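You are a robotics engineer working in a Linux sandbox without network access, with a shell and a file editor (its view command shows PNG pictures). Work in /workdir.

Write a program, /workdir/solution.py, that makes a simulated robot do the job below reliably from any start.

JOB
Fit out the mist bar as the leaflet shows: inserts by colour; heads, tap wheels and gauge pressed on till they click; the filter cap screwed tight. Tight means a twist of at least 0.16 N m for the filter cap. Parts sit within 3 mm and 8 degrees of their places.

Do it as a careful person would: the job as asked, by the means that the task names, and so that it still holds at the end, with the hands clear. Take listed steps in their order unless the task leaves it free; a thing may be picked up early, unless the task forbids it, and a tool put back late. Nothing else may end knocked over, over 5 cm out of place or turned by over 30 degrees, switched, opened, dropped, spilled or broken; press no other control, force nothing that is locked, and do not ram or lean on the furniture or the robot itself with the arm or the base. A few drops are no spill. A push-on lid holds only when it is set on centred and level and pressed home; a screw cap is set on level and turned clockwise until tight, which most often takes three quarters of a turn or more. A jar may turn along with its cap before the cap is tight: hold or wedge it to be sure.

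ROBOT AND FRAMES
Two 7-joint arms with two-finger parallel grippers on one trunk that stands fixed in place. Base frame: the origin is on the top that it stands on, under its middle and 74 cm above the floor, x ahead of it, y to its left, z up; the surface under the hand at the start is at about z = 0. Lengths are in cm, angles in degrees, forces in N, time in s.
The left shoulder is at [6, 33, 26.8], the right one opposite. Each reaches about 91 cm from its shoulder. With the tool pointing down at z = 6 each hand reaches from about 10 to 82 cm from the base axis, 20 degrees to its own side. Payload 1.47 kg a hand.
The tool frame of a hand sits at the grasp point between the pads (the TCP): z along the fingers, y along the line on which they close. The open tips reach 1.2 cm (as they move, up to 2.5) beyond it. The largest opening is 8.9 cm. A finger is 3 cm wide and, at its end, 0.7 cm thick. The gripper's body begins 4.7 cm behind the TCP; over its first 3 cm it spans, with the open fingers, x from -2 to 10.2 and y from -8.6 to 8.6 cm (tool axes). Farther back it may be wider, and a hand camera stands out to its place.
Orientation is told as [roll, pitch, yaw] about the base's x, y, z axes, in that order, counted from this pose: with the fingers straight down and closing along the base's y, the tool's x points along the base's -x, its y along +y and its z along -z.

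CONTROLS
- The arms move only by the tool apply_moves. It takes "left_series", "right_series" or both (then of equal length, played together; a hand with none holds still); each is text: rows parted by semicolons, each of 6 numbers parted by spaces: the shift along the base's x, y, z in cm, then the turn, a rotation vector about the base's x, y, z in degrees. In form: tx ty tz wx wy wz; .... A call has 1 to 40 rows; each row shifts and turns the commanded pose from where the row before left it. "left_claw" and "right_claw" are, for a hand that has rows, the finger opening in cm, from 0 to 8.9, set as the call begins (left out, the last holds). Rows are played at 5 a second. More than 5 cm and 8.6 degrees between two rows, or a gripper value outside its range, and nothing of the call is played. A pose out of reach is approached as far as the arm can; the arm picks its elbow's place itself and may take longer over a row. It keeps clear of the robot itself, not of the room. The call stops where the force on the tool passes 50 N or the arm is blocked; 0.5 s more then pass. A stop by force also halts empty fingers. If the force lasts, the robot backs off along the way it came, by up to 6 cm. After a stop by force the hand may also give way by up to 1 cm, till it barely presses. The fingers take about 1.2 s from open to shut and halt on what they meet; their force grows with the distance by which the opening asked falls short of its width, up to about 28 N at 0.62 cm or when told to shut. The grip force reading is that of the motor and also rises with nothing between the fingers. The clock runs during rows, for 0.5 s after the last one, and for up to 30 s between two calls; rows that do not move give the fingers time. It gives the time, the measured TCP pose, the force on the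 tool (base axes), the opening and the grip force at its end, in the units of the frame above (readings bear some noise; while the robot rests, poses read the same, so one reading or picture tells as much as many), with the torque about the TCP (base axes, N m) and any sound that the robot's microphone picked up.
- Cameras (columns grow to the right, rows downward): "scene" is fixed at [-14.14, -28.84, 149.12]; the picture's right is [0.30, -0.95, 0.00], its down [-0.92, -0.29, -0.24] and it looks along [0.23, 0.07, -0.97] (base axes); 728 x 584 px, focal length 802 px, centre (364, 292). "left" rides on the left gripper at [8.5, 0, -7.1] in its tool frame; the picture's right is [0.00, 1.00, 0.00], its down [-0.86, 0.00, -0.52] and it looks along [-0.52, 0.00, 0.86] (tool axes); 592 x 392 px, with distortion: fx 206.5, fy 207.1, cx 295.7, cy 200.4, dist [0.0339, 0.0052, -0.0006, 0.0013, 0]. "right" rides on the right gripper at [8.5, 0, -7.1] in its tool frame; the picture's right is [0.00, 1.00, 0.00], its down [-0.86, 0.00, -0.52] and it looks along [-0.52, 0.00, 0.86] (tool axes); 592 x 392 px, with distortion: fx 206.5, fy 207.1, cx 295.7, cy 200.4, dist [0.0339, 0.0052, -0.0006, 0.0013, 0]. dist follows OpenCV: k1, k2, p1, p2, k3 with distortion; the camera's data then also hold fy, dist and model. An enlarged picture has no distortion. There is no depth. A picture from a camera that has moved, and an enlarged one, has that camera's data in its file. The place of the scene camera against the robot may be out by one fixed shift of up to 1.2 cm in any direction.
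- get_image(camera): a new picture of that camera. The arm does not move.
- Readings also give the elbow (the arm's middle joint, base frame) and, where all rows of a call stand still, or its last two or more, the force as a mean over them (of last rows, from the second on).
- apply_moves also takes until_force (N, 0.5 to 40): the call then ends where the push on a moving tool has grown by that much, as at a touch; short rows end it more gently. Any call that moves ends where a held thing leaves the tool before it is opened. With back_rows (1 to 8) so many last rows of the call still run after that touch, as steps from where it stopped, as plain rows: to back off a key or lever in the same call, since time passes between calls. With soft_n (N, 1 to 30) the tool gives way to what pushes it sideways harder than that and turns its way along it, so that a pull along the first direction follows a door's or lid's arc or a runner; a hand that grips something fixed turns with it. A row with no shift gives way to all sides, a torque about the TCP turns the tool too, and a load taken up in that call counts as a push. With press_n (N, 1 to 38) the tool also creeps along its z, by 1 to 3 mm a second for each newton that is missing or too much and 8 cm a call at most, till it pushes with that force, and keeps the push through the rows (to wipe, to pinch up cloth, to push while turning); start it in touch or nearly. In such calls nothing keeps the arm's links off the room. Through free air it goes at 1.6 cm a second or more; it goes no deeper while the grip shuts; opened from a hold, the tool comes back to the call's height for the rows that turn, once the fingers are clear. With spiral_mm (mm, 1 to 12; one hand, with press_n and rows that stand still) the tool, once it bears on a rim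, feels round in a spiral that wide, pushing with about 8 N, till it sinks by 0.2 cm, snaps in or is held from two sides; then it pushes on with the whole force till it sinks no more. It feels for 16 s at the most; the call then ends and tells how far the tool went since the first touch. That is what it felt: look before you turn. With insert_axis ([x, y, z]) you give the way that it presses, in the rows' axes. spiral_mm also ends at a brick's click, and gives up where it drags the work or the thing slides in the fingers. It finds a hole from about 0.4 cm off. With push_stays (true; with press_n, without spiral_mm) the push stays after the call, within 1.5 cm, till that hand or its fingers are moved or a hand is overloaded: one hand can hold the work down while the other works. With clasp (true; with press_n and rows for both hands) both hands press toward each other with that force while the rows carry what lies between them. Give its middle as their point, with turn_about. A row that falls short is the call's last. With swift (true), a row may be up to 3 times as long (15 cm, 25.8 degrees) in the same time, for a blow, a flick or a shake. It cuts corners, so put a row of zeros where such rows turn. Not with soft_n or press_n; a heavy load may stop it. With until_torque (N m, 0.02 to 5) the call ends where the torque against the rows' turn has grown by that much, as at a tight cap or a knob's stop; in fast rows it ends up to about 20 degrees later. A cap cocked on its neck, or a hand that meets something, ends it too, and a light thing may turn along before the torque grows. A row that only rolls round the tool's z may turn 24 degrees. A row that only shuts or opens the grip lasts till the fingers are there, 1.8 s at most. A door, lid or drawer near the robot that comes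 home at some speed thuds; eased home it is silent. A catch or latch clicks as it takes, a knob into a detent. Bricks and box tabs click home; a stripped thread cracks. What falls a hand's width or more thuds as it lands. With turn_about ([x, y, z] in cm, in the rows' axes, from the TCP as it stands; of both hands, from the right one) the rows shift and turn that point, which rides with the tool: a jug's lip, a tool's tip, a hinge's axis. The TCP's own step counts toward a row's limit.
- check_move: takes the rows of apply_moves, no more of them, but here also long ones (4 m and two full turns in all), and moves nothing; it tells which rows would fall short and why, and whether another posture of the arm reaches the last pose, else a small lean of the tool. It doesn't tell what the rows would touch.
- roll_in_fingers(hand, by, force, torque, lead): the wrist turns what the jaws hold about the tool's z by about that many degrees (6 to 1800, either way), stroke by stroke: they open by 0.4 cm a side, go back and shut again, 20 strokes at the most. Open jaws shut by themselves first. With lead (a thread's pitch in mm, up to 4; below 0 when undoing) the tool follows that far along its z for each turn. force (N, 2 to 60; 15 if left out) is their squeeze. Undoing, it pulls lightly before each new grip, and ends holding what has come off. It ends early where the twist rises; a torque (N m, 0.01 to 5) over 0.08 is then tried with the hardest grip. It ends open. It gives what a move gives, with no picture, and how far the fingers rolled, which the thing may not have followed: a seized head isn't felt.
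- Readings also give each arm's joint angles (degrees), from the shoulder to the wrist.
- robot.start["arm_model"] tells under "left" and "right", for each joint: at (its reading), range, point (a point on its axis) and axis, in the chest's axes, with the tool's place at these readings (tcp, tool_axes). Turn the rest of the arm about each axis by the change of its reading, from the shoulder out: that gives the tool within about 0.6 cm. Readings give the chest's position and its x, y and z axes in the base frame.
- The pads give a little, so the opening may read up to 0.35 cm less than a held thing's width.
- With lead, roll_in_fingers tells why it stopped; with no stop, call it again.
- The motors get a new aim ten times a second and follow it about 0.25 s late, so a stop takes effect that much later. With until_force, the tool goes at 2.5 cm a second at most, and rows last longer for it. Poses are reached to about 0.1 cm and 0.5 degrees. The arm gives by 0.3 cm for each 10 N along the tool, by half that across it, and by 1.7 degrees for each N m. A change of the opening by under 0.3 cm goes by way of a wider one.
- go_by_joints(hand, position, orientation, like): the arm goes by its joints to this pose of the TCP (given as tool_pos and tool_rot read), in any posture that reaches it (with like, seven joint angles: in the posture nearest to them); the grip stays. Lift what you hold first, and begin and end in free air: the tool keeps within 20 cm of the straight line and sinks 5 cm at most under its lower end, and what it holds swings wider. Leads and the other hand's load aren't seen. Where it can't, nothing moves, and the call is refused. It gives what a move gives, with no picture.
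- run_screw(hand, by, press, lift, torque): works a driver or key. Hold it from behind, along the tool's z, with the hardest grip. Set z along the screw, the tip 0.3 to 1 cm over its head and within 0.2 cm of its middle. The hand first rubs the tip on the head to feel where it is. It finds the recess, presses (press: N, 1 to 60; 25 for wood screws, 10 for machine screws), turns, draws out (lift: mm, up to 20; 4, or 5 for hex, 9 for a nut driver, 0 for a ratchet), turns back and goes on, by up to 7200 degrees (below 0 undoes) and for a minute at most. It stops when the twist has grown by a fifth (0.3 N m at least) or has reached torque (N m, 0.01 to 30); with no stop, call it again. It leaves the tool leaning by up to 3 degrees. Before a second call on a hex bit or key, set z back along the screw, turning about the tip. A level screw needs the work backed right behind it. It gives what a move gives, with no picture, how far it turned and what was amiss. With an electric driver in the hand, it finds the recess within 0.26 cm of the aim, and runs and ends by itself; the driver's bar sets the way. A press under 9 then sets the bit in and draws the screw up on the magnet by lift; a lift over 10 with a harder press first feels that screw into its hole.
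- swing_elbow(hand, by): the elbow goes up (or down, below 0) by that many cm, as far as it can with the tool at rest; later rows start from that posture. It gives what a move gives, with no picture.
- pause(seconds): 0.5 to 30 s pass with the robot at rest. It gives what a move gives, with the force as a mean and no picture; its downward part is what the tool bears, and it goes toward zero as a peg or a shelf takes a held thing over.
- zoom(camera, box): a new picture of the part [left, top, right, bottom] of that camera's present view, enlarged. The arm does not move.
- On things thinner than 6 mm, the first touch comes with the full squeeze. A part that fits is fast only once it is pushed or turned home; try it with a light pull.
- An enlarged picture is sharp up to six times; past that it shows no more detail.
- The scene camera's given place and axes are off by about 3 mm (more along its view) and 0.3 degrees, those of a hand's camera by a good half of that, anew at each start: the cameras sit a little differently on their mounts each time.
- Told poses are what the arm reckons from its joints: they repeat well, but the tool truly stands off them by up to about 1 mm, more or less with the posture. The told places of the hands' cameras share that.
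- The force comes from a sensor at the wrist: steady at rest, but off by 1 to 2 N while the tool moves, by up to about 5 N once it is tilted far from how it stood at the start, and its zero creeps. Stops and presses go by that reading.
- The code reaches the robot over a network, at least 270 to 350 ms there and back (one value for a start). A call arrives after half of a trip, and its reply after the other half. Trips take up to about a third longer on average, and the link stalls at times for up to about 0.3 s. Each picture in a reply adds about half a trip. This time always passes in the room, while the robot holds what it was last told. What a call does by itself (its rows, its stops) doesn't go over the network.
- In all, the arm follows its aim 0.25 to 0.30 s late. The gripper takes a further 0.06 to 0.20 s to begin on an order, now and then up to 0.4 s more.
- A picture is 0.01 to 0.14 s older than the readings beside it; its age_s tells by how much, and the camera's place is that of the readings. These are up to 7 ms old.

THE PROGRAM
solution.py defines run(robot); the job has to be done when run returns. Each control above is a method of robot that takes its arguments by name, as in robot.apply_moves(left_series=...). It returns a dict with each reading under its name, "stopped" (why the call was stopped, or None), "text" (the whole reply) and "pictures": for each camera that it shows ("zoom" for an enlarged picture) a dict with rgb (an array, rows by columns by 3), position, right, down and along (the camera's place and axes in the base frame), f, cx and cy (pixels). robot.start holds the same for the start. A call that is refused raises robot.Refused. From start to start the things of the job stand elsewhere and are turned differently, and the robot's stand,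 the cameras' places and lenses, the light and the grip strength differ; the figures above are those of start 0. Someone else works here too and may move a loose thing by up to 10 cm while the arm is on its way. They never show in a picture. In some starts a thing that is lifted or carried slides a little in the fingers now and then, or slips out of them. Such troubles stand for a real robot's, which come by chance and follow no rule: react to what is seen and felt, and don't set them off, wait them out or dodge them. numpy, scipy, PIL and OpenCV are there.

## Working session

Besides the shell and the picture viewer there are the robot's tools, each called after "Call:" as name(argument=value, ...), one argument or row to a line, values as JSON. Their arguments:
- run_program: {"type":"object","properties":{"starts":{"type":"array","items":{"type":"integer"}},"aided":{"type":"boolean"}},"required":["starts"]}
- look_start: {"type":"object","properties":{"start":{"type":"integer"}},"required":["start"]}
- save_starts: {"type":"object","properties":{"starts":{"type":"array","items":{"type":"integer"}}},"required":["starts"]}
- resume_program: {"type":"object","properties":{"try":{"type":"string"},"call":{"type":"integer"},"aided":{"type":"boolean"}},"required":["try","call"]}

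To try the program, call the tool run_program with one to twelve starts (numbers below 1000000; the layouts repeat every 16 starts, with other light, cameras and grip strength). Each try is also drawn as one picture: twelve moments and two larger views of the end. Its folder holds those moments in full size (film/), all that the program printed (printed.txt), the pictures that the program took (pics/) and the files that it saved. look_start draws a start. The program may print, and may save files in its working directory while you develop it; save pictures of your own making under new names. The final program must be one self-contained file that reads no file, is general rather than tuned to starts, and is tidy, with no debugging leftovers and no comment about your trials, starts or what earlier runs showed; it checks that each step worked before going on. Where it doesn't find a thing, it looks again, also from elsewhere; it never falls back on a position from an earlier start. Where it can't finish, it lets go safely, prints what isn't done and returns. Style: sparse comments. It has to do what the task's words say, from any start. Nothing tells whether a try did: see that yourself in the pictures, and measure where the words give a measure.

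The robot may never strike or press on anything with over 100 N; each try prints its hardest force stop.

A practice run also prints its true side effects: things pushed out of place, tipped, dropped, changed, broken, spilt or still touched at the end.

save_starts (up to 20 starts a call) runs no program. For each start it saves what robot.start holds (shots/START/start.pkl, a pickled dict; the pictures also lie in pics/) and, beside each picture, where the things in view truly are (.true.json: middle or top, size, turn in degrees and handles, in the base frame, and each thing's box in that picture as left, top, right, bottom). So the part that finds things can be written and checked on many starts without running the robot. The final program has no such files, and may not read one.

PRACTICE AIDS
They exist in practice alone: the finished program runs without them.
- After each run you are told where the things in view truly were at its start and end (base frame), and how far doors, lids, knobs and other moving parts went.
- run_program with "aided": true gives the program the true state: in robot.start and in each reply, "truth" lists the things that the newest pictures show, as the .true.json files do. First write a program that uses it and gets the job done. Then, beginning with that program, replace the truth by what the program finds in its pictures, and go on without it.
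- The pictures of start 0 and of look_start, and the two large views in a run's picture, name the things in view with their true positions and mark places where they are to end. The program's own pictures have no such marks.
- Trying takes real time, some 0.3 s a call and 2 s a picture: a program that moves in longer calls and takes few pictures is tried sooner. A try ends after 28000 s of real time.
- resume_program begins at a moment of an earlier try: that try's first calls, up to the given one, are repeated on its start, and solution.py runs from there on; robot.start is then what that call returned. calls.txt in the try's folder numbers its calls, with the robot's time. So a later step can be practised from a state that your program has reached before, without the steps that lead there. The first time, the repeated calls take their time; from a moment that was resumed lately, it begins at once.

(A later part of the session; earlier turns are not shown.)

```bash
cd /workdir; wc -l solution.py dev/p*.py dev/dbg.py; cat dev/p1_head.py dev/p2_shapes.py
```

```text
  1690 solution.py
    55 dev/p1_head.py
   184 dev/p2_shapes.py
   183 dev/p3_view.py
   325 dev/p4_scene.py
   252 dev/p5_arm.py
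   113 dev/p6_grasp.py
   526 dev/p7_job.py
    52 dev/dbg.py
  3380 total
"""Fits out the seedling mist bar: tap wheels, inserts, heads, gauge, filter screen, filter cap.

Lengths are in cm, angles in degrees, forces in N.
"""
import itertools
from contextlib import suppress
from dataclasses import dataclass, field
from functools import cached_property, lru_cache

import cv2
import numpy as np
from scipy.linalg import block_diag
from scipy.ndimage import gaussian_filter1d
from scipy.spatial import ConvexHull
from scipy.spatial.transform import Rotation

UP = np.array([0.0, 0.0, 1.0])


def unit(v):
    v = np.asarray(v, float)
    return v / (np.linalg.norm(v, axis=-1, keepdims=True) + 1e-12)


def heading(deg):
    return np.array([np.cos(np.radians(deg)), np.sin(np.radians(deg)), 0.0])


def bearing(v):
    return np.degrees(np.arctan2(v[1], v[0]))


def turned(deg):
    return (deg + 180.0) % 360.0 - 180.0


def angle(a, b):
    return np.degrees(np.arccos(np.clip(np.dot(a, b), -1, 1)))


def spin(rotvec):
    return Rotation.from_rotvec(rotvec).as_matrix()


def flat(a, b):
    return float(np.hypot(a[0] - b[0], a[1] - b[1]))


def ramp(x, low, high):
    return np.clip((x - low) / (high - low), 0, 1)


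def ring(centre, r, count=16):
    t = np.linspace(0, 2 * np.pi, count, endpoint=False)
    return centre + r * np.c_[np.cos(t), np.sin(t), 0 * t]


# ---------------------------------------------------------------- shapes

TONES = ("green", "red", "blue", "yellow", "black", "white", "grey", "plain")


class Shape:
    """A solid of revolution: rings of (height, radius, tone of the surface up to the next ring)."""

    def __init__(self, marks, rings, band, tips, bore=None, crease=None):
        self.marks = marks  # the tones that give it away, with the radius of their patches
        self.z, self.r = np.array([r[:2] for r in rings], float).T
        self.tones = [r[2] for r in rings[:-1]]
        self.polished = "grey" in marks
        self.band = band  # heights between which the pads can hold it
        self.tips = tips  # height of the fingertips in the grip that fits it
        self.bore = bore  # shares of the radius inside and outside the hole in its underside
        self.crease = crease  # a ring that shows as an edge from all sides
        self.height, self.radius = self.z.max(), self.r.max()
        self.normals = unit(np.c_[np.diff(self.z), -np.diff(self.r)])

    def exposed(self, points, eye):
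        sight = points[:, None] + unit(eye - points)[:, None] * np.arange(0.15, 6, 0.2)[:, None]
        radius = np.interp(sight[..., 2], self.z + 1e-6 * np.arange(len(self.z)), self.r, left=0, right=0)
        return (np.hypot(sight[..., 0], sight[..., 1]) > radius - 0.02).all(1)

    @cached_property
    def skin(self):
        """Patches of the coloured surface as (points, normals scaled by area, tones)."""
        patches = []
        for i, tone in enumerate(self.tones):
            length = np.hypot(self.z[i + 1] - self.z[i], self.r[i + 1] - self.r[i])
            count = int(np.ceil(length / min(0.45, self.radius / 2.5))) if tone in TONES[:-1] else 0
            for f in (np.arange(count) + 0.5) / max(count, 1):
                z, r = np.interp(f, (0, 1), self.z[i:i + 2]), np.interp(f, (0, 1), self.r[i:i + 2])
                patches.append((ring(UP * z, r), ring(UP * self.normals[i, 1], self.normals[i, 0]) * r * length / count,
                                np.full(16, TONES.index(tone))))
        return tuple(np.concatenate(column) for column in zip(*patches))


def plug(tone, r, h, low, high, tips, bore=None):
    return Shape({tone: r}, [(0, 0, tone), (0, r - low, tone), (low, r, tone), (h - high, r, tone),
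                             (h, r - high, tone), (h, 0, None)], (low, h - high), tips, bore=bore)


INSERTS = ("red", "blue", "yellow")
REVERSIBLE = INSERTS + ("screen",)
SHAPES = {
    "wheel": plug("green", 1.2, 1.72, 0.1, 0.2, tips=0.5, bore=(0.2, 0.68)),
    **{colour: plug(colour, 0.6, 3.0, 0.13, 0.13, tips=1.95) for colour in INSERTS},
    "head": Shape({"black": 1.4},
                  [(0, 0, "black"), (0, 1.35, "black"), (0.05, 1.4, "black"), (3.3, 1.4, "black"), (3.6, 1.1, "black"),
                   (3.6, 0.45, "black"), (4.6, 0.45, "yellow"), (4.6, 0.5, "yellow"), (4.75, 0.65, "yellow"),
                   (5.25, 0.65, "yellow"), (5.4, 0.5, "yellow"), (5.4, 0, None)], (0.1, 3.3), tips=1.6),
    "gauge": Shape({"white": 1.8, "grey": 1.0, "yellow": 1.0},
                   [(0, 0, "yellow"), (0, 1.3, "yellow"), (1.4, 1.3, "grey"), (1.4, 1.8, "grey"), (2.55, 1.8, "grey"),
                    (2.7, 1.68, "white"), (2.7, 0, None)], (1.45, 2.55), tips=1.1, crease=5),
    "screen": Shape({"white": 1.2},
                    [(0, 0, "white"), (0, 1.1, "white"), (0.1, 1.2, "white"), (0.3, 1.2, "plain"), (3.9, 1.2, "white"),
                     (4.08, 1.2, "white"), (4.2, 1.08, "white"), (4.2, 0, None)], (0.1, 4.1), tips=3.05),
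    "cap": plug("black", 2.46, 3.2, 0.06, 0.3, tips=1.6, bore=(0.6, 0.88)),
}


@dataclass(eq=False)
class Solid:
    kind: str
    centre: np.ndarray
    axis: np.ndarray = field(default_factory=UP.copy)
    score: float = 0.0

    @property
    def shape(self):
        return SHAPES[self.kind]

    @property
    def lean(self):
        return angle(self.axis, UP)

    @property
    def depth(self):
        """How far it reaches below its centre."""
        rise = (self.shape.z - self.shape.height / 2) * self.axis[2]
        return float(np.max(self.shape.r * np.hypot(*self.axis[:2]) - rise))

    def at(self, height):
        return self.centre + self.axis * (height - self.shape.height / 2)

    def moved(self, rotation, shift):
        return Solid(self.kind, rotation @ self.centre + shift, rotation @ self.axis, self.score)

    def flipped(self):
        return Solid(self.kind, self.centre, -self.axis, self.score)

    def frame(self, toward):
        u = toward - self.axis * (toward @ self.axis)
        if np.linalg.norm(u) < 1e-6:
            u = np.cross(self.axis, [0.6, 0.8, 0.1])
        return np.array([unit(u), np.cross(self.axis, unit(u)), self.axis])

    @property
    def corners(self):
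        local = np.concatenate([ring(UP * z, r) for z, r in zip(self.shape.z[1:-1], self.shape.r[1:-1])])
        return self.at(0) + local @ self.frame(UP)

    def distance(self, points):
        d = points - self.centre
        along = d @ self.axis
        side = np.linalg.norm(d - along[..., None] * self.axis, axis=-1) - self.shape.radius
        end = np.abs(along) - self.shape.height / 2
        return np.hypot(np.maximum(side, 0), np.maximum(end, 0)) + np.minimum(np.maximum(side, end), 0)

    def skin(self, eye):
        """Visible patches as (points, apparent areas, tones)."""
        frame = self.frame(eye - self.at(0))
        local_eye = frame @ (eye - self.at(0))
        points, normals, tones = self.shape.skin
        areas = (normals * unit(local_eye - points)).sum(1)
        if self.shape.polished:  # it mirrors the table wherever it does not face up
            areas = areas * (0.02 + ramp(unit(normals) @ frame[:, 2], 0.3, 0.7))
        keep = areas > 0
        keep[keep] = self.shape.exposed(points[keep], local_eye)
        return self.at(0) + points[keep] @ frame, areas[keep], tones[keep]

    def edges(self, eye):
        """The visible outline as (points, tangents, outward directions, tones)."""
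        s, foot = self.shape, self.at(0)
        frame = self.frame(eye - foot)
        local_eye = frame @ (eye - foot)
        normal, step, out = s.normals, np.clip(s.radius / 9, 0.08, 0.2), []

        def facing(k, cos):
            return normal[k, 0] * (local_eye[0] * cos - s.r[k]) + normal[k, 1] * (local_eye[2] - s.z[k])

        def add(z, r, t, tangent, outward, tone):
            e = np.c_[np.cos(t), np.sin(t), 0 * t]
            along = np.cross(UP, e) if tangent is None else e * tangent[0] + UP * tangent[1]
            edge = (e * np.reshape(r, (-1, 1)) + UP * np.reshape(z, (-1, 1)), along, e * outward[0] + UP * outward[1])
            if tone and (tone != "grey" or self.lean > 45):
                out.append((*edge, np.full(len(t), TONES.index(tone))))

        for i in range(1, len(s.z) - 1):
            t = np.linspace(0, 2 * np.pi, int(2 * np.pi * s.r[i] / step), endpoint=False)
            below, above = facing(i - 1, np.cos(t)) > 0, facing(i, np.cos(t)) > 0
            if normal[i - 1, 0] * normal[i, 1] - normal[i - 1, 1] * normal[i, 0] > 1e-6:
                for seen, k in ((below & ~above, i - 1), (above & ~below, i)):
                    add(s.z[i], s.r[i], t[seen], None, normal[i - 1] + normal[i], s.tones[k])
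            if i == s.crease and np.linalg.norm(local_eye) > 15:  # from closer, it shows as a band
                add(s.z[i], s.r[i], t[below & above], None, (normal[i, 1], -normal[i, 0]), s.tones[i])
            if normal[i, 0] > 1e-6 and abs(facing(i, 0)) < normal[i, 0] * local_eye[0]:
                side = np.arccos(-facing(i, 0) / (normal[i, 0] * local_eye[0]))
                n = int((s.z[i + 1] - s.z[i]) * unit(local_eye)[0] / step + 0.5)
                f = np.tile((np.arange(n) + 0.5) / max(n, 1), 2)
                add(s.z[i] + f * (s.z[i + 1] - s.z[i]), s.r[i] + f * (s.r[i + 1] - s.r[i]),
                    np.repeat([side, -side], n), (-normal[i, 1], normal[i, 0]), normal[i], s.tones[i])
        points, tangents, outward, tones = (np.concatenate(column) for column in zip(*out))
        keep = s.exposed(points, local_eye)
        return foot + points[keep] @ frame, tangents[keep] @ frame, outward[keep] @ frame, tones[keep]


def standing(kind, foot):
    return Solid(kind, foot + UP * SHAPES[kind].height / 2)


class Block:
    """A convex obstacle."""

    def __init__(self, *corners):
        self.corners = np.vstack(corners)
        self.centre = self.corners.mean(0)
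        self.faces = np.unique(ConvexHull(self.corners).equations.round(6), axis=0)

    def distance(self, points):
        return (points @ self.faces[:, :3].T + self.faces[:, 3]).max(-1)


def pillar(foot, r, height):
    return Block(ring(foot - UP, r), ring(foot + UP * height, r))


def circle(centre, r, tone, sign=1):
    e = ring(0, 1, int(20 + 16 * r))
    return centre + r * e, np.cross(UP, e), sign * e, np.full(len(e), TONES.index(tone))
```

```bash
cd /workdir; cat dev/p3_view.py dev/p4_scene.py
```

```text
# ---------------------------------------------------------------- pictures and model fitting

TONE_MIX = np.array([[-1, 1, 0], [1, -1, 0], [-1, 0, 1], [0.5, 0.5, -1], [-0.5, -0.4, -0.1], [-0.3, 0, 1.3],
                     [-1, 0, 1], [0, 0, 0]])


def tone_maps(contrast):
    r, g, b = np.moveaxis(contrast, -1, 0)
    green = ramp(2 * g - r - b, 0.25, 0.45) * ramp(g - r, 0.1, 0.2)
    blue = ramp(b - r, 0.55, 0.75) * ramp(b - g, 0.25, 0.4)
    red = ramp(r - g, 0.2, 0.4)
    yellow = ramp((r + g) / 2 - b, 0.25, 0.5) * ramp(g, -0.8, -0.5) * (1 - red) * (1 - green)
    neutral = (1 - green) * (1 - blue)
    black = np.maximum(ramp(1.5 * (b - r) - r, 0.75, 1.05) * ramp(-r, 0.2, 0.45),
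                       ramp(b - r, 0.25, 0.35) * ramp(-r, 0.0, 0.2)) * neutral
    white = ramp(b - r + 0.08 * ramp(b, 0.15, 0.25), 0.19, 0.3) * ramp(r, -0.3, -0.1) * neutral
    grey = ramp(b - r, 0.15, 0.27) * neutral
    return np.stack([green, red, blue, yellow, black, white, grey]).astype(np.float32)


class View:
    """A picture and its camera; `fix` is the correction of the camera's mount (shift, turn)."""

    def __init__(self, picture, fix=None):
        rgb = np.asarray(picture["rgb"])
        self.f = np.array([picture["f"], picture.get("fy", picture["f"])], float)
        self.c = np.array([picture["cx"], picture["cy"]], float) - 0.5
        if picture.get("dist") is not None:
            lens = np.array([[self.f[0], 0, self.c[0]], [0, self.f[1], self.c[1]], [0, 0, 1]])
            rgb = cv2.undistort(rgb, lens, np.array(picture["dist"], float))
        self.rgb = rgb.astype(np.float32)
        self.size = np.array(rgb.shape[1::-1])
        self.told_eye = np.array(picture["position"], float)
        self.told_axes = np.array([picture["right"], picture["down"], picture["along"]], float)
        self.fix = np.zeros(6) if fix is None else fix
        self.hand, self.fixtures = [], []

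    @property
    def eye(self):
        return self.told_eye + self.fix[:3] @ self.told_axes

    @property
    def axes(self):
        return self.told_axes + np.cross(self.fix[3:] @ self.told_axes, self.told_axes)

    def project(self, points):
        q = (points - self.eye) @ self.axes.T
        return self.c + self.f * q[..., :2] / np.maximum(q[..., 2:], 0.5)

    def ray(self, uv):
        q = (np.asarray(uv, float) - self.c) / self.f
        return unit(np.concatenate([q, np.ones_like(q[..., :1])], -1) @ self.axes)

    def ground(self, uv, z):
        d = self.ray(uv)
        return self.eye + d * (z - self.eye[2]) / np.minimum(d[..., 2:], -0.02)

    def scale(self, point):
        return self.f[0] / max((point - self.eye) @ self.axes[2], 0.5)

    def inside(self, uv, margin=0):
        return ((uv >= margin) & (uv <= self.size - 1 - margin)).all(-1)

    def pixels(self, uv):
        col, row = np.moveaxis(np.clip(uv.round().astype(int), 0, self.size - 1), -1, 0)
        return row, col

    def cover(self, things, grow=2):
        mask = np.zeros(self.rgb.shape[:2], np.uint8)
        for thing in things:
            corners = thing.corners
            ahead = (corners - self.eye) @ self.axes[2]
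            if ahead.max() > 2:
                near, far = np.nonzero((ahead[:, None] < 2) & (ahead > 2))
                cut = ((2 - ahead[near]) / (ahead[far] - ahead[near]))[:, None]
                corners = np.vstack([corners[ahead > 2], corners[near] * (1 - cut) + corners[far] * cut])
                cv2.fillConvexPoly(mask, cv2.convexHull(self.project(corners).round().astype(np.int32)), 1)
        return cv2.dilate(mask, np.ones((2 * grow + 1,) * 2, np.uint8)) > 0

    @cached_property
    def logs(self):
        return np.log(cv2.GaussianBlur(self.rgb, (0, 0), 0.8) + 10)

    @cached_property
    def wood(self):
        logs = self.logs[::3, ::3].reshape(-1, 3)
        lit = logs[logs[:, 1] > np.percentile(logs[:, 1], 85) - 0.7]
        warmth = lit[:, 0] - lit[:, 2]
        miss = np.abs(warmth - np.percentile(warmth * (warmth < 0.9), 85))
        return np.median(lit[miss < miss.min() + 0.15], axis=0)

    @cached_property
    def masked(self):
        return self.cover(self.fixtures + self.hand)

    @cached_property
    def plain_tones(self):
        return tone_maps(self.logs - self.wood)

    @cached_property
    def tones(self):
        """How much each pixel looks like each tone, against the surface around it."""
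        shrink = max(1.0, 0.45 * self.scale(self.ground(self.size / 2, 0)))
        filled = np.where(self.masked[..., None], self.wood, self.logs).astype(np.float32)
        small = cv2.resize(filled, None, fx=1 / shrink, fy=1 / shrink, interpolation=cv2.INTER_AREA)
        around = cv2.medianBlur((small * 45).clip(0, 255).astype(np.uint8), 29).astype(np.float32) / 45
        return tone_maps(self.logs - cv2.resize(around, tuple(map(int, self.size))))

    def visible(self, edges, hidden):
        uv = self.project(edges[0])
        keep = self.inside(uv, 4) & ~hidden[self.pixels(uv)]
        return tuple(column[keep] for column in edges)

    def measure(self, edges, reach):
        """Offsets (px) from the model's edges to the picture's, their weights, and px per cm of shift."""
        points, tangents, outward, tones = edges
        uv = self.project(points)
        tangent = unit(self.project(points + 0.01 * tangents) - uv)
        normal = tangent[:, ::-1] * [1, -1]
        normal *= np.where(((self.project(points + 0.01 * outward) - uv) * normal).sum(1) < 0, -1, 1)[:, None]
        s = np.arange(-np.ceil(reach) - 8, np.ceil(reach) + 8.1, 0.5)
        colour = 0
        for aside in (-1.2, 0, 1.2):
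            at = ((uv + aside * tangent)[:, None] + s[:, None] * normal[:, None]).astype(np.float32)
            colour = colour + cv2.remap(self.rgb, at, None, cv2.INTER_LINEAR, borderMode=cv2.BORDER_REPLICATE) / 3
        sharp, soft = (-gaussian_filter1d(np.log(colour + 12), width, axis=1, order=1) for width in (2, 7))
        toned = [np.einsum("nmk,nk->nm", change, TONE_MIX[tones]) for change in (sharp, soft)]
        plain = [np.linalg.norm(change, axis=-1) for change in (sharp, soft)]
        fall = np.maximum(3 * (toned[0] - 0.85 * np.maximum(toned[1], 0)),  # shadows have soft edges
                          1.2 * (plain[0] - 0.85 * plain[1]))
        peak = (np.minimum(fall, 0.1 + 0.3 * fall) * (np.abs(s) <= reach) * (1 - 0.5 * (s / reach) ** 2)).argmax(1)
        rows = np.arange(len(uv))
        strength = fall[rows, peak]
        slope = np.linalg.norm(gaussian_filter1d(colour, 1.6, axis=1, order=1), axis=-1)
        near = np.abs(np.arange(len(s)) - peak[:, None]) <= 3
        top = np.clip((slope * near).argmax(1), 1, len(s) - 2)
        a, b, c = (slope[rows, top + k] for k in (-1, 0, 1))
        offset = s[top] + 0.5 * np.clip((c - a) / (2 * np.maximum(2 * b - a - c, 1e-6)), -0.5, 0.5)
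        weight = np.clip((strength - 0.015) / 0.025, 0, 1) * (b >= np.maximum(a, c))
        gain = np.stack([((self.project(points + 0.01 * e) - uv) * normal).sum(1) for e in np.eye(3)], 1) / 0.01
        return offset, weight, gain


def robust(offset, weight, reach):
    return weight * np.clip(1 - (offset / (0.6 * reach + 0.8)) ** 2, 0, 1) ** 2


def fit_solid(solid, views, spread, reach, axes=np.eye(3)):
    """Moves a copy of the solid onto the pictures' edges.

    `spread` is the prior on shift (cm) and turn (degrees) along `axes`; `reach` is the first search
    distance (cm). Each view may be slightly out of place, and edges may read slightly wide or narrow.
    The copy's score is the share of its outline that was found.
    """
    s = Solid(solid.kind, solid.centre, solid.axis)
    basis = np.kron(np.eye(2), axes)
    slack = np.r_[0.3, np.full(3 * len(views), 0.05 if len(views) > 1 else 0.001)]
    prior = block_diag(basis @ np.diag(1 / np.r_[spread[:3], np.radians(spread[3:])] ** 2) @ basis.T, np.diag(slack ** -2))
    hidden = [view.cover(view.hand, int(0.2 * view.scale(s.centre))) for view in views]
    moved = np.zeros(len(prior))
    for shrink in (1, 1, 0.7, 0.5, 0.35, 0.25, 0.15, 0.1, 0, 0):
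        normal, pull, found, total = prior.copy(), -prior @ moved, 0.0, 0
        for k, view in enumerate(views):
            own = slice(7 + 3 * k, 10 + 3 * k)
            edges = view.visible(s.moved(np.eye(3), moved[own]).edges(view.eye), hidden[k])
            if len(edges[0]) < 8:
                continue
            px = float(np.clip(reach * shrink * view.scale(s.centre), 2.0, 45.0))
            offset, weight, gain = view.measure(edges, px)
            offset -= moved[6]
            jac = np.zeros((len(offset), len(prior)))
            jac[:, :7], jac[:, own] = np.c_[gain, np.cross(edges[0] - s.centre, gain), np.ones(len(gain))], gain
            w = robust(offset, weight, px) / (len(offset) * (0.15 + 0.02 * px) ** 2)
            normal += jac.T @ (jac * w[:, None])
            pull += jac.T @ (offset * w)
            found += (weight * (np.abs(offset) < 1.2)).sum()
            total += len(offset)
        step = np.linalg.solve(normal, pull)
        moved += step
        s.centre, s.axis = s.centre + step[:3], spin(step[3:6]) @ s.axis
        s.score = found / max(total, 1)
    return s


# ---------------------------------------------------------------- finding things

LEVELS = (0.0, 0.9)  # the table and the boards on it
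PITCH, BAR_TOP, SOCKET_TOP, STEM_TOP, NECK_TOP = 4.4, 3.0, 4.5, 4.15, 5.6
STEM_ROW, GAUGE_STEM, NECK = -4.4, (-2.1, 13.8), (-2.1, 19.2)
STEEL, HUES = np.array([-0.19, 0, 0.29]), {"red": -3, "yellow": 80, "blue": 243}  # against wood, against steel
SHEET_WIDTH, SHEET_HEIGHT, SHEET_DEPTH = 42.0, 26.3, 15.2


class Bar:
    """The origin lies under the middle socket; y runs along the sockets toward the filter."""

    def __init__(self, origin, yaw, colours):
        self.origin, self.yaw, self.colours = origin, yaw, colours

    def at(self, x, y, z=0.0):
        return self.origin + x * heading(self.yaw) + y * heading(self.yaw + 90) + z * UP

    def box(self, xs, ys, top):
        return Block([self.at(*corner) for corner in itertools.product(xs, ys, (-1, top))])

    def blocks(self):
        return [self.box((-7.5, 3.1), (-12.9, 23.5), 0.6), self.box((-6.9, 2.7), (-12.0, 22.4), BAR_TOP),
                self.box((0, 4.3), (18.2, 20.2), 2.6), self.box((-1, 1), (-9.8, 9.8), SOCKET_TOP),
                self.box((-4.8, -4.0), (-9.2, 9.2), STEM_TOP), pillar(self.at(*GAUGE_STEM), 0.5, STEM_TOP),
                pillar(self.at(*NECK), 2.05, NECK_TOP)]

    def edges(self):
        neck = self.at(*NECK, NECK_TOP)
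        circles = [circle(neck, 1.84, "red"), circle(neck, 1.51, "red", -1)]
        for k, colour in enumerate(self.colours):
            circles += [circle(self.at(0, (k - 2) * PITCH, BAR_TOP), 1.74, colour),
                        circle(self.at(0, (k - 2) * PITCH, SOCKET_TOP - 0.03), 0.645, "black")]
        return tuple(np.concatenate(column) for column in zip(*circles))


def fit_bar(bar, views, spread, reach, occluders=(), fix=None):
    """Returns the bar moved onto the pictures' edges and the share of them found.

    `fix`, the mount correction that the views share, is refined in place if given.
    """
    bar = Bar(bar.origin, bar.yaw, bar.colours)
    mount = [0.2] * 3 + [np.radians(0.25)] * 3 if fix is not None else [1e-5] * 6
    prior = np.diag(1 / np.r_[spread, spread, spread / 12, mount] ** 2)
    hidden = [v.cover(list(occluders) + v.hand) for v in views]
    moved = np.zeros(9)
    for shrink in (1, 1, 0.7, 0.5, 0.3, 0.2, 0, 0):
        normal, pull, found, total = prior.copy(), -prior @ moved, 0.0, 0
        for view, mask in zip(views, hidden):
            edges = view.visible(bar.edges(), mask)
            if len(edges[0]) < 12:
                continue
            px = float(np.clip(reach * shrink * view.scale(edges[0].mean(0)), 2.0, 30.0))
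            offset, weight, gain = view.measure(edges, px)
            w = robust(offset, weight, px) / (max(len(offset), 100) * (0.1 + 0.02 * px) ** 2)
            jac = np.c_[gain[:, :2], np.cross(edges[0] - bar.origin, gain)[:, 2], -gain @ view.told_axes.T,
                        -np.cross(edges[0] - view.eye, gain) @ view.told_axes.T]
            normal += jac.T @ (jac * w[:, None])
            pull += jac.T @ (offset * w)
            found += (weight * (np.abs(offset) < 1.2)).sum()
            total += len(offset)
        step = np.linalg.solve(normal, pull)
        moved += step
        bar.origin, bar.yaw = bar.origin + np.r_[step[:2], 0], bar.yaw + np.degrees(step[2])
        if fix is not None:
            fix += step[3:]
    return bar, found / max(total, 30)


def outlines(likeness):
    return cv2.findContours((likeness > 0.5).astype(np.uint8), cv2.RETR_EXTERNAL, cv2.CHAIN_APPROX_NONE)[0]


def mean_seen(views, points, value):
    """The mean of value(view, row, col) over the views that show each point; nan where none does."""
    total, count = 0.0, 0.0
    for view in views:
        uv = view.project(points)
        seen = view.inside(uv)
        total, count = total + seen * value(view, *view.pixels(uv)), count + seen
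    return np.where(count > 0, total / np.maximum(count, 1), np.nan)


def paint(view, colour):
    """Where the picture has the hue of that colour's discs, which glare can make very pale."""
    r, g, b = np.moveaxis(view.logs - view.wood - STEEL, -1, 0)
    hue = np.degrees(np.arctan2(g - b, r - g))
    return (np.hypot(g - b, r - g) > 0.13) & (np.abs(turned(hue - HUES[colour])) < 18)


def find_bar(views):
    """Looks for five coloured discs in a row."""
    discs = []
    for view, colour in itertools.product(views, INSERTS):
        for outline in outlines(paint(view, colour)):
            if len(outline) > 30 and view.inside(outline[:, 0], 1).all():
                hull = view.ground(cv2.convexHull(outline)[:, 0], BAR_TOP)[:, :2].astype(np.float32)
                centre, radius = cv2.minEnclosingCircle(hull)
                if 1.45 < radius < 2.0 and cv2.contourArea(hull) > 5:
                    discs.append((np.r_[centre, 0], colour))
    centres = np.array([centre for centre, _ in discs])
    best, least = None, 0.8
    for a, b in itertools.permutations(centres, 2):
        if abs(flat(a, b) - 4 * PITCH) < 0.8:
            misses = np.linalg.norm(np.linspace(a, b, 5)[:, None] - centres, axis=-1)
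            bar = Bar((a + b) / 2, bearing(b - a) - 90, [discs[i][1] for i in misses.argmin(1)])
            stems = np.array([bar.at(STEM_ROW, y, BAR_TOP) for y in np.arange(-10, 22, 0.5)])
            metal = mean_seen(views, stems, greyness)
            if misses.min(1).max() < least and np.nansum(metal) > 0.5 * len(stems):
                best, least = bar, misses.min(1).max()
    return best


def greyness(view, row, col):
    contrast = view.logs[row, col] - view.wood
    return ramp(contrast[..., 2] - contrast[..., 0], 0.15, 0.35)


def find_leaflet(views, bar):
    """The leaning sheet behind the bar, by the step from wood to paper along its foot and sides."""
    def step(points, inward):
        inner, outer = (mean_seen(views, points + s * inward, greyness) for s in (1, -1))
        return np.nan_to_num(inner - outer).mean(-1)

    middle, rise = bar.at(0, 0), np.array([SHEET_DEPTH, 0, SHEET_HEIGHT]) / SHEET_HEIGHT
    gaps, across = np.arange(4, 26, 0.2), np.arange(-14, 14.1)[:, None]
    feet = []
    for yaw in bar.yaw + np.arange(-16, 16.1):
        line = middle + gaps[:, None, None] * heading(yaw) + across * heading(yaw + 90) + 0.3 * UP
        scores = step(line, 0.35 * heading(yaw)) + step(line, 0.7 * heading(yaw))
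        feet.append((scores.max() / 2, yaw, gaps[scores.argmax()]))
    score, yaw, gap = max(feet)
    if score < 0.3:
        return []
    back, side = heading(yaw), heading(yaw + 90)
    shifts, heights = np.arange(-15, 15, 0.2), np.arange(1, 9, 0.5)[:, None]
    slope = middle + gap * back + shifts[:, None, None] * side + heights * (rise[0] * back + UP)
    scores = sum(step(slope + s * SHEET_WIDTH / 2 * side, -s * 0.5 * side) for s in (1, -1))
    foot = middle + (gap - 0.2) * back + shifts[scores.argmax()] * side
    section = (-UP, 0.4 * UP, SHEET_DEPTH * back + SHEET_HEIGHT * UP, (SHEET_DEPTH + 5) * back - UP)
    return [Block([foot + s * (SHEET_WIDTH / 2 + 0.2) * side + p for s in (1, -1) for p in section])]


def find_cloth(views):
    """The heap of yellow cloth, as a mound."""
    heaps = []
    for view in views:
        for outline in outlines(1.6 * cv2.blur(view.plain_tones[TONES.index("yellow")], (7, 7))):
            rim = view.ground(cv2.convexHull(outline)[:, 0], 1.5)[:, :2].astype(np.float32)
            if len(rim) > 5 and cv2.contourArea(outline) > 60 * view.scale(np.r_[rim.mean(0), 0]) ** 2:
                heaps.append((view.inside(outline[:, 0], 2).mean(), cv2.contourArea(outline), rim))
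    if not heaps:
        return []
    rim = max(heaps, key=lambda heap: heap[:2])[2]
    rim = np.c_[rim + 1.5 * unit(rim - rim.mean(0)), np.zeros(len(rim))]
    return [Block(rim - UP, rim + 3 * UP, 0.5 * (rim + rim.mean(0)) + 10 * UP)]


def match(solid, views, span):
    """Slides the solid over its support to where its colours fit best, and scores that."""
    steps = np.arange(-span, span + 0.01, 0.225)
    shifts = np.array([(x, y, 0) for x, y in itertools.product(steps, steps)])
    around, marks, scores = ring(0, 1)[:, :2], [TONES.index(tone) for tone in solid.shape.marks], []
    for view in views:
        centre = view.project(solid.centre)
        if not view.inside(centre, solid.shape.radius * view.scale(solid.centre)):
            continue
        points, areas, tones = solid.skin(view.eye)
        main = max(marks, key=lambda tone: areas[tones == tone].sum())
        if not (tones == main).any():
            scores.append(np.zeros(len(shifts)))
            continue
        uv, slide = view.project(points), (view.project(solid.centre + shifts) - centre)[:, None]
        row, col = view.pixels(uv + slide)
        filled = view.tones[tones, row, col] @ areas / areas.sum()
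        if solid.shape.polished:  # highlights take up a part of it
            filled = np.sqrt(filled)
        clear = 1 - ramp(view.masked[row, col] @ areas / areas.sum(), 0.6, 0.9)
        body = uv[np.isin(tones, marks)]
        row, col = view.pixels(body[(body @ around.T).argmax(0)] + around * (0.3 * view.scale(solid.centre) + 1) + slide)
        spill = (view.tones[main, row, col] * ~view.masked[row, col]).mean(1)
        scores.append((filled - spill) * clear)
    if not scores:
        return Solid(solid.kind, solid.centre, solid.axis, -1.0)
    scores = np.sort(scores, axis=0)
    total = (scores[1:] if len(scores) > 2 else scores).mean(0)
    return Solid(solid.kind, solid.centre + shifts[total.argmax()], solid.axis, float(total.max()))


def stances(kind, tone, view, uv, level):
    """The ways in which a part could rest on that level so that it shows that tone at that pixel."""
    turns = range(0, 360 if kind in ("head", "gauge") else 180, 20)
    for axis in [UP] + [heading(turn) for turn in turns]:
        solid = Solid(kind, np.zeros(3), axis)
        solid.centre = view.ground(uv, level + solid.depth)
        points, areas, tones = solid.skin(view.eye)
        areas = areas * (tones == TONES.index(tone))
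        if areas.any():
            shown = areas @ points / areas.sum()
            solid.centre = solid.centre + view.ground(uv, shown[2]) - shown
            yield solid


def spots(view, tone, radius):
    """Pixels at the middle of patches of that tone and about that size."""
    size = radius * view.scale(view.ground(view.size / 2, 2))
    likeness = view.tones[TONES.index(tone)] * ~view.masked
    smooth = cv2.GaussianBlur(likeness, (0, 0), 0.6 * size)
    window = np.ones((2 * int(size) + 1,) * 2, np.uint8)
    peaks = (smooth >= cv2.dilate(smooth, window)) & (smooth > 0.33)
    peaks &= cv2.blur(likeness, (int(7 * size + 10),) * 2) < 0.55
    return cv2.connectedComponentsWithStats(peaks.astype(np.uint8))[3][1:]


def overlap(a, b):
    return min(a.distance(b.centre), b.distance(a.centre)) < 0.3


def settle(guess, views):
    """Refines a guess on the outlines, and scores it by colour and outline together."""
    views = [v for v in views if v.inside(v.project(guess.centre))]
    solid = fit_solid(guess, views, [0.5, 0.5, 0.5, 1, 1, 12], 0.45)
    solid.score = match(solid, views, 0).score * (0.3 + 0.7 * solid.score)
    return solid


def find_parts(views, level=np.mean(LEVELS)):
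    """All that looks like a loose part, the most convincing first."""
    found = []
    marks = [(kind, *mark) for kind, shape in SHAPES.items() for mark in shape.marks.items()]
    for (kind, tone, radius), view in itertools.product(marks, views):
        for uv in spots(view, tone, radius):
            rough = view.ground(uv, level + 1.5)
            if not 0 < rough[0] < 80 or any(p.kind == kind and p.score > 0.6 and p.distance(rough) < 0.4 for p in found):
                continue
            guesses = [match(s, views, 0.9) for s in stances(kind, tone, view, uv, level)]
            ranked = sorted(guesses[1:], key=lambda s: -s.score)
            tried = [settle(s, views) for s in guesses[:1] + ranked[:1] if s.score > 0.3]
            if all(s.score < 0.7 for s in tried):
                tried += [settle(s, views) for s in ranked[1:3] if s.score > 0.5]
            found += tried
    kept = []
    for part in sorted(found, key=lambda s: -s.score - 0.05 * s.axis[2]):
        free = all(block.distance(part.centre) > 0 for block in views[0].fixtures)
        if part.score > 0.36 and free and not any(overlap(part, other) for other in kept):
            kept.append(part)
    return kept


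def placed(solid, axis, view, level):
    """The solid with that axis, moved along the line of sight until it rests on that level."""
    solid = Solid(solid.kind, solid.centre, axis)
    return Solid(solid.kind, view.ground(view.project(solid.centre), level + solid.depth), axis)


def locate(guess, views):
    """The pose that fits close-up pictures best; a part that rests level is preferred to a tilted one."""
    def level_fits(axes):
        return [fit_solid(placed(guess, axis, views[0], level), views, [0.4, 0.4, 0.001, 0.01, 0.01, 15], 0.4)
                for axis in axes for level in levels]

    def free_fits(starts):
        return [fit_solid(start, views, [0.4, 0.4, 0.4, 15, 15, 15], 0.4) for start in starts]

    def ranked(solids):
        return sorted(solids, key=lambda s: -s.score)

    levels = LEVELS + (BAR_TOP,) * bool(guess.centre[2] - guess.depth > 2)
    ends = (1, -1) if guess.kind in ("head", "gauge") else (1,)
    lying = abs(guess.axis[2]) < 0.7
    level = ranked(level_fits([end * heading(bearing(guess.axis)) for end in ends] if lying else [UP * np.sign(guess.axis[2])]))
    free = ranked(free_fits([guess] + level[:2]))
    if max(level[0].score, free[0].score) < 0.8:
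        sideways = [heading(turn) for turn in range(0, 180, 30)]
        level = ranked(level + level_fits([end * axis for end in ends for axis in [UP] + sideways]))
        tilted = [Solid(guess.kind, free[0].centre, unit(2 * UP + heading(turn))) for turn in range(0, 360, 60)]
        free = ranked(free + free_fits(free[:1] + level[:3] + tilted))
    off_level = abs(turned(4 * free[0].lean)) > 4 * 5 or abs(free[0].centre[2] - level[0].centre[2]) > 0.5
    best = free[0] if off_level and free[0].score > level[0].score + 0.07 else level[0]
    if guess.kind in REVERSIBLE and best.lean > 120 or guess.shape.bore and angle(best.axis, guess.axis) > 120:
        return best.flipped()
    return best


def in_fingers(expected, view, axes):
    """Where a held part is: as gripped, unless the picture shows that it has slid or turned."""
    best = fit_solid(expected, [view], [0.1, 0.2, 0.03, 0.1, 0.1, 0.1], 0.3, axes)
    strayed = abs((best.centre - expected.centre) @ axes[:, 0]) > 0.2
    if best.score > 0.75 and not strayed:
        return best
    ranked = [(0.4, expected), (best.score - 0.1 * strayed, best)]
    for slide in (0.3, 0.8, 1.3, -0.3, -0.8):
        guess = Solid(expected.kind, expected.centre - slide * UP, expected.axis)
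        solid = fit_solid(guess, [view], [0.07, 0.2, 0.4, 0.1, 0.1, 0.1], 0.3, axes)
        ranked.append((solid.score - 0.07, solid))
    for turn in (7, -7, 16, -16, 28, -28):
        guess = Solid(expected.kind, expected.centre, spin(axes[:, 1] * np.radians(turn)) @ expected.axis)
        solid = fit_solid(guess, [view], [0.3, 0.2, 0.3, 0.1, 5, 0.1], 0.4, axes)
        ranked.append((solid.score - 0.2, solid))
    return max(ranked, key=lambda entry: entry[0])[1]


def hollowness(solid, views, height):
    """How much darker the middle of an end face is than its edge; None where no view shows that face."""
    face, outward = solid.at(height), solid.axis * np.sign(height - 0.1)
    view = max(views, key=lambda v: unit(v.eye - face) @ outward)
    if unit(view.eye - face) @ outward < 0.3:
        return None
    frame = solid.frame(UP)
    middle, edge = (view.logs[view.pixels(view.project(face + ring(0, f * solid.shape.radius) @ frame))].mean(1)
                    for f in solid.shape.bore)
    return float(np.median(edge) - np.percentile(middle, 30))


def roughness(views, points):
    """The strongest edge that the pictures show near each point of the table."""
    worst = np.full(len(points), np.nan)
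    for view in views:
        smooth = cv2.GaussianBlur(view.logs, (0, 0), 1.0)
        slope = np.hypot(*np.gradient(smooth, axis=(0, 1))).max(-1) * view.scale(view.ground(view.size / 2, 0))
        uv = view.project(points[:, None] + np.vstack([ring(0, r, 32) for r in np.arange(0, 2.8, 0.25)]))
        worst = np.fmax(worst, np.where(view.inside(uv).all(1), slope[view.pixels(uv)].max(1), np.nan))
    return np.nan_to_num(worst, nan=9.0)
```

```bash
cd /workdir; cat dev/p5_arm.py dev/p6_grasp.py
```

```text
# ---------------------------------------------------------------- arms

TOOL_DOWN = np.diag([-1.0, 1.0, -1.0])
WIDE_OPEN, PAD_HALF, PAD_LENGTH = 8.9, 1.5, 4.3
SHOULDER, WRIST_BACK, WRIST_ASIDE = 26.8, 27.7, 7.6
PARKED_JOINTS = [-41, -31, 0, 131, 0, 80, -86]


class Stuck(Exception):
    """A step did not go as planned."""


class Missing(Stuck):
    """A part is nowhere on the table."""


class Lost(Stuck):
    def __init__(self, kind, place):
        super().__init__(f"the {named(kind)} is not where it should be")
        self.kind, self.place = kind, place


def named(kind):
    return f"{kind} insert" if kind in INSERTS else kind


def attitude(yaw, tilt):
    """Tool axes; a positive tilt raises the camera's side."""
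    return spin(UP * np.radians(yaw)) @ TOOL_DOWN @ spin([0, np.radians(tilt), 0])


def series(rows):
    return ";".join(" ".join(f"{v:.4f}" for v in row) for row in rows)


def tip_reach(gap):
    return float(np.interp(gap, (0, 1, 2, 3, 4, 5, 6, 8.9), (2.44, 2.52, 2.53, 2.49, 2.41, 2.29, 2.12, 1.23)))


def hand_pieces(gap):
    """The gripper as (corners in tool axes, margin), fingers first."""
    def piece(zs, xs, near, far, margin):
        return np.array([(x, y, z) for z, ys in zip(zs, (near, far)) for x in xs for y in ys], float), margin

    tip, y, pieces = tip_reach(gap), gap / 2, []
    for s in (1, -1):
        pad, back = s * (y + np.array([0, 0.7])), s * (y + np.array([0.7, 1.3]))
        pieces += [piece((tip, tip - PAD_LENGTH), (-PAD_HALF, PAD_HALF), pad, pad, 0.12),
                   piece((tip - 1, tip - PAD_LENGTH), (-0.8, 0.8), back, back, 0.1),
                   piece((tip - 3.7, tip - 7.3), (-1.5, 1.5), (s * y, s * (y + 2.4)), (0, s * (y + 5.2)), 0.4)]
    return pieces + [piece((-4.7, -8), (-2, 3.8), (-5.3, 5.3), (-5.3, 5.3), 0.7),
                     piece((-8, -18), (-3.8, 3.8), (-5.3, 5.3), (-5.3, 5.3), 0.8),
                     piece((-18, -31), (-4, 4), (-4, 4), (-4, 4), 1.0),
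                     piece((-6.4, -9.8), (3.8, 10.5), (-1.9, 1.9), (-1.9, 1.9), 0.7)]


@lru_cache
def hand_points(gap):
    points, margins = [], []
    for corners, margin in hand_pieces(gap):
        c = corners.reshape(2, 2, 2, 3)
        sizes = [np.linalg.norm(np.diff(c, axis=k), axis=-1).max() for k in range(3)]
        shares = [np.linspace(0, 1, int(size / (0.3 + 1.4 * margin)) + 2) for size in sizes]
        grid = np.array([f for f in itertools.product(*shares) if min(f) == 0 or max(f) == 1])
        a, b, d = (np.c_[1 - f, f] for f in grid.T)
        points.append(np.einsum("ni,nj,nk,ijkl->nl", a, b, d, c))
        margins.append(np.full(len(grid), margin))
    return np.vstack(points), np.concatenate(margins)


class Arm:
    """One arm with its camera. A pose is (x, y, z, yaw, tilt)."""

    def __init__(self, robot, name):
        self.robot, self.name, self.state = robot, name, robot.start
        self.side = 1 if name == "left" else -1
        shoulder = np.array(robot.start["arm_model"][name]["point"][1], float)
        self.base = (shoulder + robot.start["chest position"]) * [1, 1, 0]
        self.other_base = self.base * [1, -1, 1]
        self.fix = np.zeros(6)
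        self.lens = View(robot.start["pictures"][name])
        self.mount = (self.lens.told_eye - self.position) @ self.rotation
        self.mount_axes = self.lens.told_axes @ self.rotation
        self.heard, self.held, self.parked = [], None, False

    def reading(self, key):
        return np.array(self.state[f"{self.name}_{key}"], float)

    @property
    def position(self):
        return self.reading("tool_pos")

    @property
    def rotation(self):
        return Rotation.from_euler("xyz", self.reading("tool_rot"), degrees=True).as_matrix() @ TOOL_DOWN

    @property
    def gap(self):
        return float(self.reading("finger_gap"))

    @property
    def pose(self):
        r = self.rotation
        yaw = bearing(r[:, 1]) - 90
        wound = self.azimuth(self.position) + 180 + self.side * self.reading("joint angles")[6]
        return np.r_[self.position, wound + turned(yaw - wound), np.degrees(np.arctan2(r[2, 0], -r[2, 2]))]

    def azimuth(self, point):
        return bearing(point[:2] - self.base[:2])

    def twist(self, pose):
        """Yaw against the arm's own direction; the wrist cannot pass through 0 or 360."""
        return (pose[3] - self.azimuth(pose)) % 360

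    def wrist(self, pose):
        """The wrist's middle, and the direction from the tool's axis toward it."""
        along = attitude(*pose[3:])[:, 2]
        behind = pose[:3] - WRIST_BACK * along
        elbow = self.base + 52 * UP + 0.2 * (behind - self.base) * [1, 1, 0] - behind
        aside = unit(elbow - along * (elbow @ along))
        return behind + WRIST_ASIDE * aside, aside

    def stretch(self, pose):
        return np.linalg.norm(self.wrist(pose)[0] - self.base - SHOULDER * UP)

    def within_reach(self, pose):
        wrist, aside = self.wrist(pose)
        twist, roll = self.twist(pose), bearing(aside @ attitude(*pose[3:])) % 360
        return (flat(wrist - WRIST_ASIDE * aside, self.base) > 18.3 and abs(twist - roll) < 130
                and np.linalg.norm(wrist - self.base - SHOULDER * UP) < 63.3
                and min(twist, roll) > 12 and max(twist, roll) < 348
                and min(flat(point, self.other_base) for point in (pose, wrist)) > 21)

    def hull(self, pose, gap, held):
        """Points on the hand, what it holds and the wrist, each with the margin that it needs."""
        points, margins = hand_points(round(gap, 1))
        extra = held.corners[::2] if held else np.zeros((0, 3))
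        points = np.vstack([pose[:3] + np.vstack([points, extra]) @ attitude(*pose[3:]).T, self.wrist(pose)[0]])
        return points, np.r_[margins, np.full(len(extra), 0.2), 7.0]

    def lowest(self, pose, gap):
        points, margins = self.hull(pose, gap, self.held)
        return np.min(points[:, 2] - margins)

    def clearance(self, pose, gap, obstacles, held=None, floor=-9.0):
        """Room to spare between the hand, with what it holds, and the obstacles or the robot itself."""
        points, margins = self.hull(pose, gap, held)
        room = min(np.min(points[:, 2] - margins) - floor,
                   np.min(np.hypot(*(points - self.base)[:, :2].T) - np.where(points[:, 2] < 9.5, 8.0, 7.0)),
                   np.min(np.linalg.norm(points - self.other_base - SHOULDER * UP, axis=1) - margins) - 12)
        for thing in obstacles:
            if thing.distance(pose[:3]) < (14 if abs(pose[4]) < 20 else 34):
                room = min(room, np.min(thing.distance(points) - margins))
        return room

    def holding(self):
        return self.held is not None and abs(self.gap - 2 * self.held.shape.radius) < 0.45

    def carried(self):
        return self.held.moved(self.rotation, self.position)

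    def path(self, start, goal, stride, turn):
        """Poses from start to goal, swinging about the arm's base."""
        a, b = (np.r_[flat(p, self.base), self.azimuth(p), p[2:]] for p in (start, goal))
        b[3] = b[1] + self.twist(goal)
        if not -12 < a[3] - a[1] < 372:
            a[3] = a[1] + self.twist(start)
        length = np.linalg.norm((b - a)[:3] * [1, np.radians(max(a[0], b[0])), 1])
        count = int(max(1, np.ceil(length / stride), np.ceil(np.hypot(*(b - a)[3:]) / turn)))
        steps = a + (b - a) * np.arange(1, count + 1)[:, None] / count
        return [np.r_[(self.base + s[0] * heading(s[1]))[:2], s[2:]] for s in steps]

    def rows(self, goals, stride, turn, rest=0):
        pose, rotation, rows = self.pose, self.rotation, []
        for goal in goals:
            for step in self.path(pose, np.array(goal, float), stride, turn):
                after = attitude(*step[3:])
                change = Rotation.from_matrix(after @ rotation.T).as_rotvec(degrees=True)
                rows.append(np.r_[step[:3] - pose[:3], change])
                pose, rotation = step, after
            rows += [np.zeros(6)] * rest
        return rows

    def call(self, control, **arguments):
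        try:
            self.state = getattr(self.robot, control)(**arguments)
        except self.robot.Refused as refusal:
            raise Stuck(str(refusal)) from refusal
        self.heard += [line for line in self.state["text"].splitlines() if line.startswith("heard")]
        return self.state["stopped"]

    def heard_click(self):
        return any("snap" in sound or "click" in sound for sound in self.heard)

    def play(self, rows, gap=None, **options):
        if gap is not None:
            options[f"{self.name}_claw"] = float(np.clip(gap, 0, WIDE_OPEN))
        for first in range(0, len(rows), 40):
            stopped = self.call("apply_moves", **{f"{self.name}_series": series(rows[first:first + 40])}, **options)
            if stopped:
                return stopped
        return None

    def go(self, *goals, gap=None):
        """Moves through free air."""
        stopped = self.play(self.rows(goals, 7, 18, rest=1), gap, swift=True)
        if stopped or np.linalg.norm(self.position - goals[-1][:3]) > 1.0:
            raise Stuck(f"the {self.name} arm fell short of its pose")

    @property
    def tangled(self):
        """Whether the elbow has swung out or turned over, which brings the joints near their limits."""
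        aside = (self.reading("elbow") - self.base) @ heading(self.azimuth(self.position) + 90)
        return abs(aside) > 17 or abs(self.reading("joint angles")[2]) > 90

    def untangle(self):
        with suppress(Stuck):
            self.call("go_by_joints", hand=self.name, position=self.position.tolist(),
                      orientation=self.reading("tool_rot").tolist(), like=PARKED_JOINTS)

    def reaches(self, *goals):
        rows = self.rows(goals, 7, 18)
        if len(rows) > 40:
            rows = self.rows(goals, 15, 40)[:40]
        return "fall short" not in self.robot.check_move(**{f"{self.name}_series": series(rows)})["text"]

    def feel(self, *goals, force, stride=0.5):
        """Moves slowly and leaves no push behind; true where a touch ended the move."""
        touched = bool(self.play(self.rows(goals, stride, 3, rest=1), until_force=force))
        if not touched and np.linalg.norm(self.reading("ft_force")) > 5:
            self.play([np.r_[np.clip(self.position - goals[-1][:3], -1, 1), 0, 0, 0]])
        return touched

    def grip(self, gap):
        self.play([np.zeros(6)] * 3, gap)

    def picture(self, point, zoom):
        """An enlarged picture centred on the point."""
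        q = self.mount_axes @ ((point - self.position) @ self.rotation - self.mount)
        half = self.lens.size / 2 / zoom
        centre = np.clip(self.lens.c + self.lens.f * q[:2] / max(q[2], 1.0), half, self.lens.size - half)
        reply = self.robot.zoom(camera=self.name, box=np.r_[centre - half, centre + half].tolist())
        view = View(reply["pictures"]["zoom"], self.fix.copy())
        view.hand = [Block(self.position + corners @ self.rotation.T) for corners, _ in hand_pieces(self.gap)[:6]]
        return view

    def viewpoint(self, point, yaw, tilt, distance):
        """The pose that shows the point clear of the fingers, in the upper half of the picture."""
        sight = unit(self.mount_axes[2] - 0.44 * self.mount_axes[1])
        return np.r_[point - attitude(yaw, tilt) @ (self.mount + distance * sight), yaw, tilt]


# ---------------------------------------------------------------- grasps

LOWEST_TILT, HIGHEST_TILT = -32, 76
FINAL_TILTS = (0, -15, -25, -30, 20, 45, 60, 65, 70, 75)
CRAMPED = 16  # with the wrist nearer to the shoulder than this, the elbow has to swing out


@dataclass
class Grasp:
    arm: Arm
    pose: np.ndarray
    gap: float
    held: Solid  # the part in tool axes
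    final_tilt: float  # the tool's tilt for setting it down
    lying: bool  # whether it then lies
    edge: int  # how far out toward an edge of the pads it is held, from -2 to 2
    room: float
    merit: float

    def unlike(self, other):
        """By how many degrees two grasps of a part differ."""
        return (abs(turned(self.pose[3] - other.pose[3])) + abs(self.pose[4] - other.pose[4])
                + abs(self.final_tilt - other.final_tilt) + 90 * (self.arm is not other.arm)
                + 25 * abs(self.edge - other.edge))


def down_in_tool(tilt):
    return attitude(0, tilt).T @ -UP


@lru_cache(maxsize=None)
def pad_spot(kind, axis_tilt, first, last, edge):
    """Where on the pads a part is held best when it is turned between two supports.

    `axis_tilt` is the tool's tilt at which the part stands upright; `first` and `last` are the tool's
    tilt and the height of the part's centre over the support. Returns the centre in tool axes and the
    length of the contact.
    """
    shape = SHAPES[kind]
    tip = tip_reach(2 * shape.radius)
    if axis_tilt == last[0] == 0:
        return np.array([0, 0, tip + shape.tips - shape.height / 2]), 1.5
    centres = np.array([(x, 0, z) for x in np.arange(-3.5, 3.5, 0.1) for z in np.arange(-1, 4.5, 0.1)])
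    heights = np.linspace(*shape.band, 30)
    contact = centres[:, None] - (heights - shape.height / 2)[:, None] * down_in_tool(axis_tilt)
    depth = np.minimum(PAD_HALF - np.abs(contact[..., 0]), PAD_LENGTH / 2 - np.abs(contact[..., 2] - tip + PAD_LENGTH / 2))
    length = ramp(depth, 0, 0.3).mean(1) * np.ptp(shape.band)
    spare = np.min([height + (centres - tip * UP) @ down_in_tool(tilt) - PAD_HALF * abs(down_in_tool(tilt)[0])
                    for tilt, height in (first, last)], axis=0)
    merit = np.minimum(length, 1.5) + 0.6 * np.minimum(spare, 0.9)
    if edge:
        merit = 0.5 * merit + (length > 1 - 0.3 * abs(edge)) * (9 + edge * centres @ down_in_tool(first[0] + 90))
    best = np.argmax(np.where(spare >= 0.15, merit, -1))
    return centres[best], float(length[best])


def approaches(part, outward):
    """Yields (part, yaw, lean): the fingers close across the part, and tilting by `lean` would right it."""
    if part.lean < 1:
        yield from ((part, outward + turn, 0) for turn in range(0, 360, 15))
    elif part.lean > 179:
        yield from ((part, outward + turn, lean) for turn in range(0, 360, 15) for lean in (180, -180))
    else:
        for way in [part, part.flipped()] if part.kind in REVERSIBLE and part.lean > 60 else [part]:
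            for aside in (0, 7, -7, 14, -14):
                yield way, bearing(way.axis) + 180 + aside, way.lean
                yield way, bearing(way.axis) + aside, -way.lean


def grasps(part, arms, obstacles):
    """The ways to take the part that leave room, to set it down standing or else lying."""
    shape = part.shape
    support = max(level for level in (*LEVELS, BAR_TOP) if level < max(part.centre[2] - part.depth, 0) + 0.1)
    near = [thing for thing in obstacles if thing.distance(part.centre) < 36]
    nearest = min(arms, key=lambda arm: flat(part.centre, arm.base))
    edges = range(-2, 3) if flat(part.centre, nearest.base) < 15 else (0,)
    ways = approaches(part, nearest.azimuth(part.centre))
    for (way, yaw, lean), final, lying, edge in itertools.product(ways, FINAL_TILTS, (False, True), edges):
        axis_tilt = final + 90 * np.sign(lean) * lying
        tilt = axis_tilt - lean
        if not LOWEST_TILT <= tilt <= HIGHEST_TILT or lying and abs(lean) < 60:
            continue
        centre, contact = pad_spot(part.kind, axis_tilt, (round(tilt), round(part.centre[2] - support, 2)),
                                   (final, shape.radius if lying else shape.height / 2), edge)
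        pose = np.r_[part.centre - attitude(yaw, tilt) @ centre, yaw, tilt]
        held = Solid(part.kind, centre, -down_in_tool(axis_tilt))
        askew = angle(attitude(yaw, tilt) @ held.axis, way.axis)
        slack = 0.5 * np.ptp(shape.band) * np.sin(np.radians(askew))
        for arm in [arm for arm in arms if contact > 0.35 and arm.within_reach(pose)]:
            for extra in (0.8, 0.5, 0.25):
                gap = 2 * (shape.radius + extra + slack)
                room = arm.clearance(pose, gap, near)
                if not -0.9 < room < 0.2:
                    break
            merit = (2 * min(room, 0.5) - (room < 0.2) - 2 * (room < 0) + extra + 1.5 * min(contact, 1.2) - 0.04 * askew
                     - 2.2 * lying - 0.5 * abs(edge) - 0.01 * max(abs(tilt), abs(final)) - 0.01 * flat(pose, arm.base)
                     - max(CRAMPED - arm.stretch(pose), 0) - 0.1 * max(30 - flat(pose, arm.other_base), 0))
            if room > -0.35:
                yield Grasp(arm, pose, gap, held, final, lying, edge, room, merit)


def pose_for(held, point, yaw, tilt):
    """The pose that brings the held part's lowest point, under its centre, to the point."""
    carried = held.moved(attitude(yaw, tilt), 0)
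    return np.r_[point + UP * carried.depth - carried.centre, yaw, tilt]


def level_tilt(held, near):
    """The tilt, close to `near`, at which the held part stands or lies level."""
    upright = np.degrees(np.arctan2(held.axis[0], -held.axis[2]))
    return near + turned(4 * (upright - near)) / 4
```

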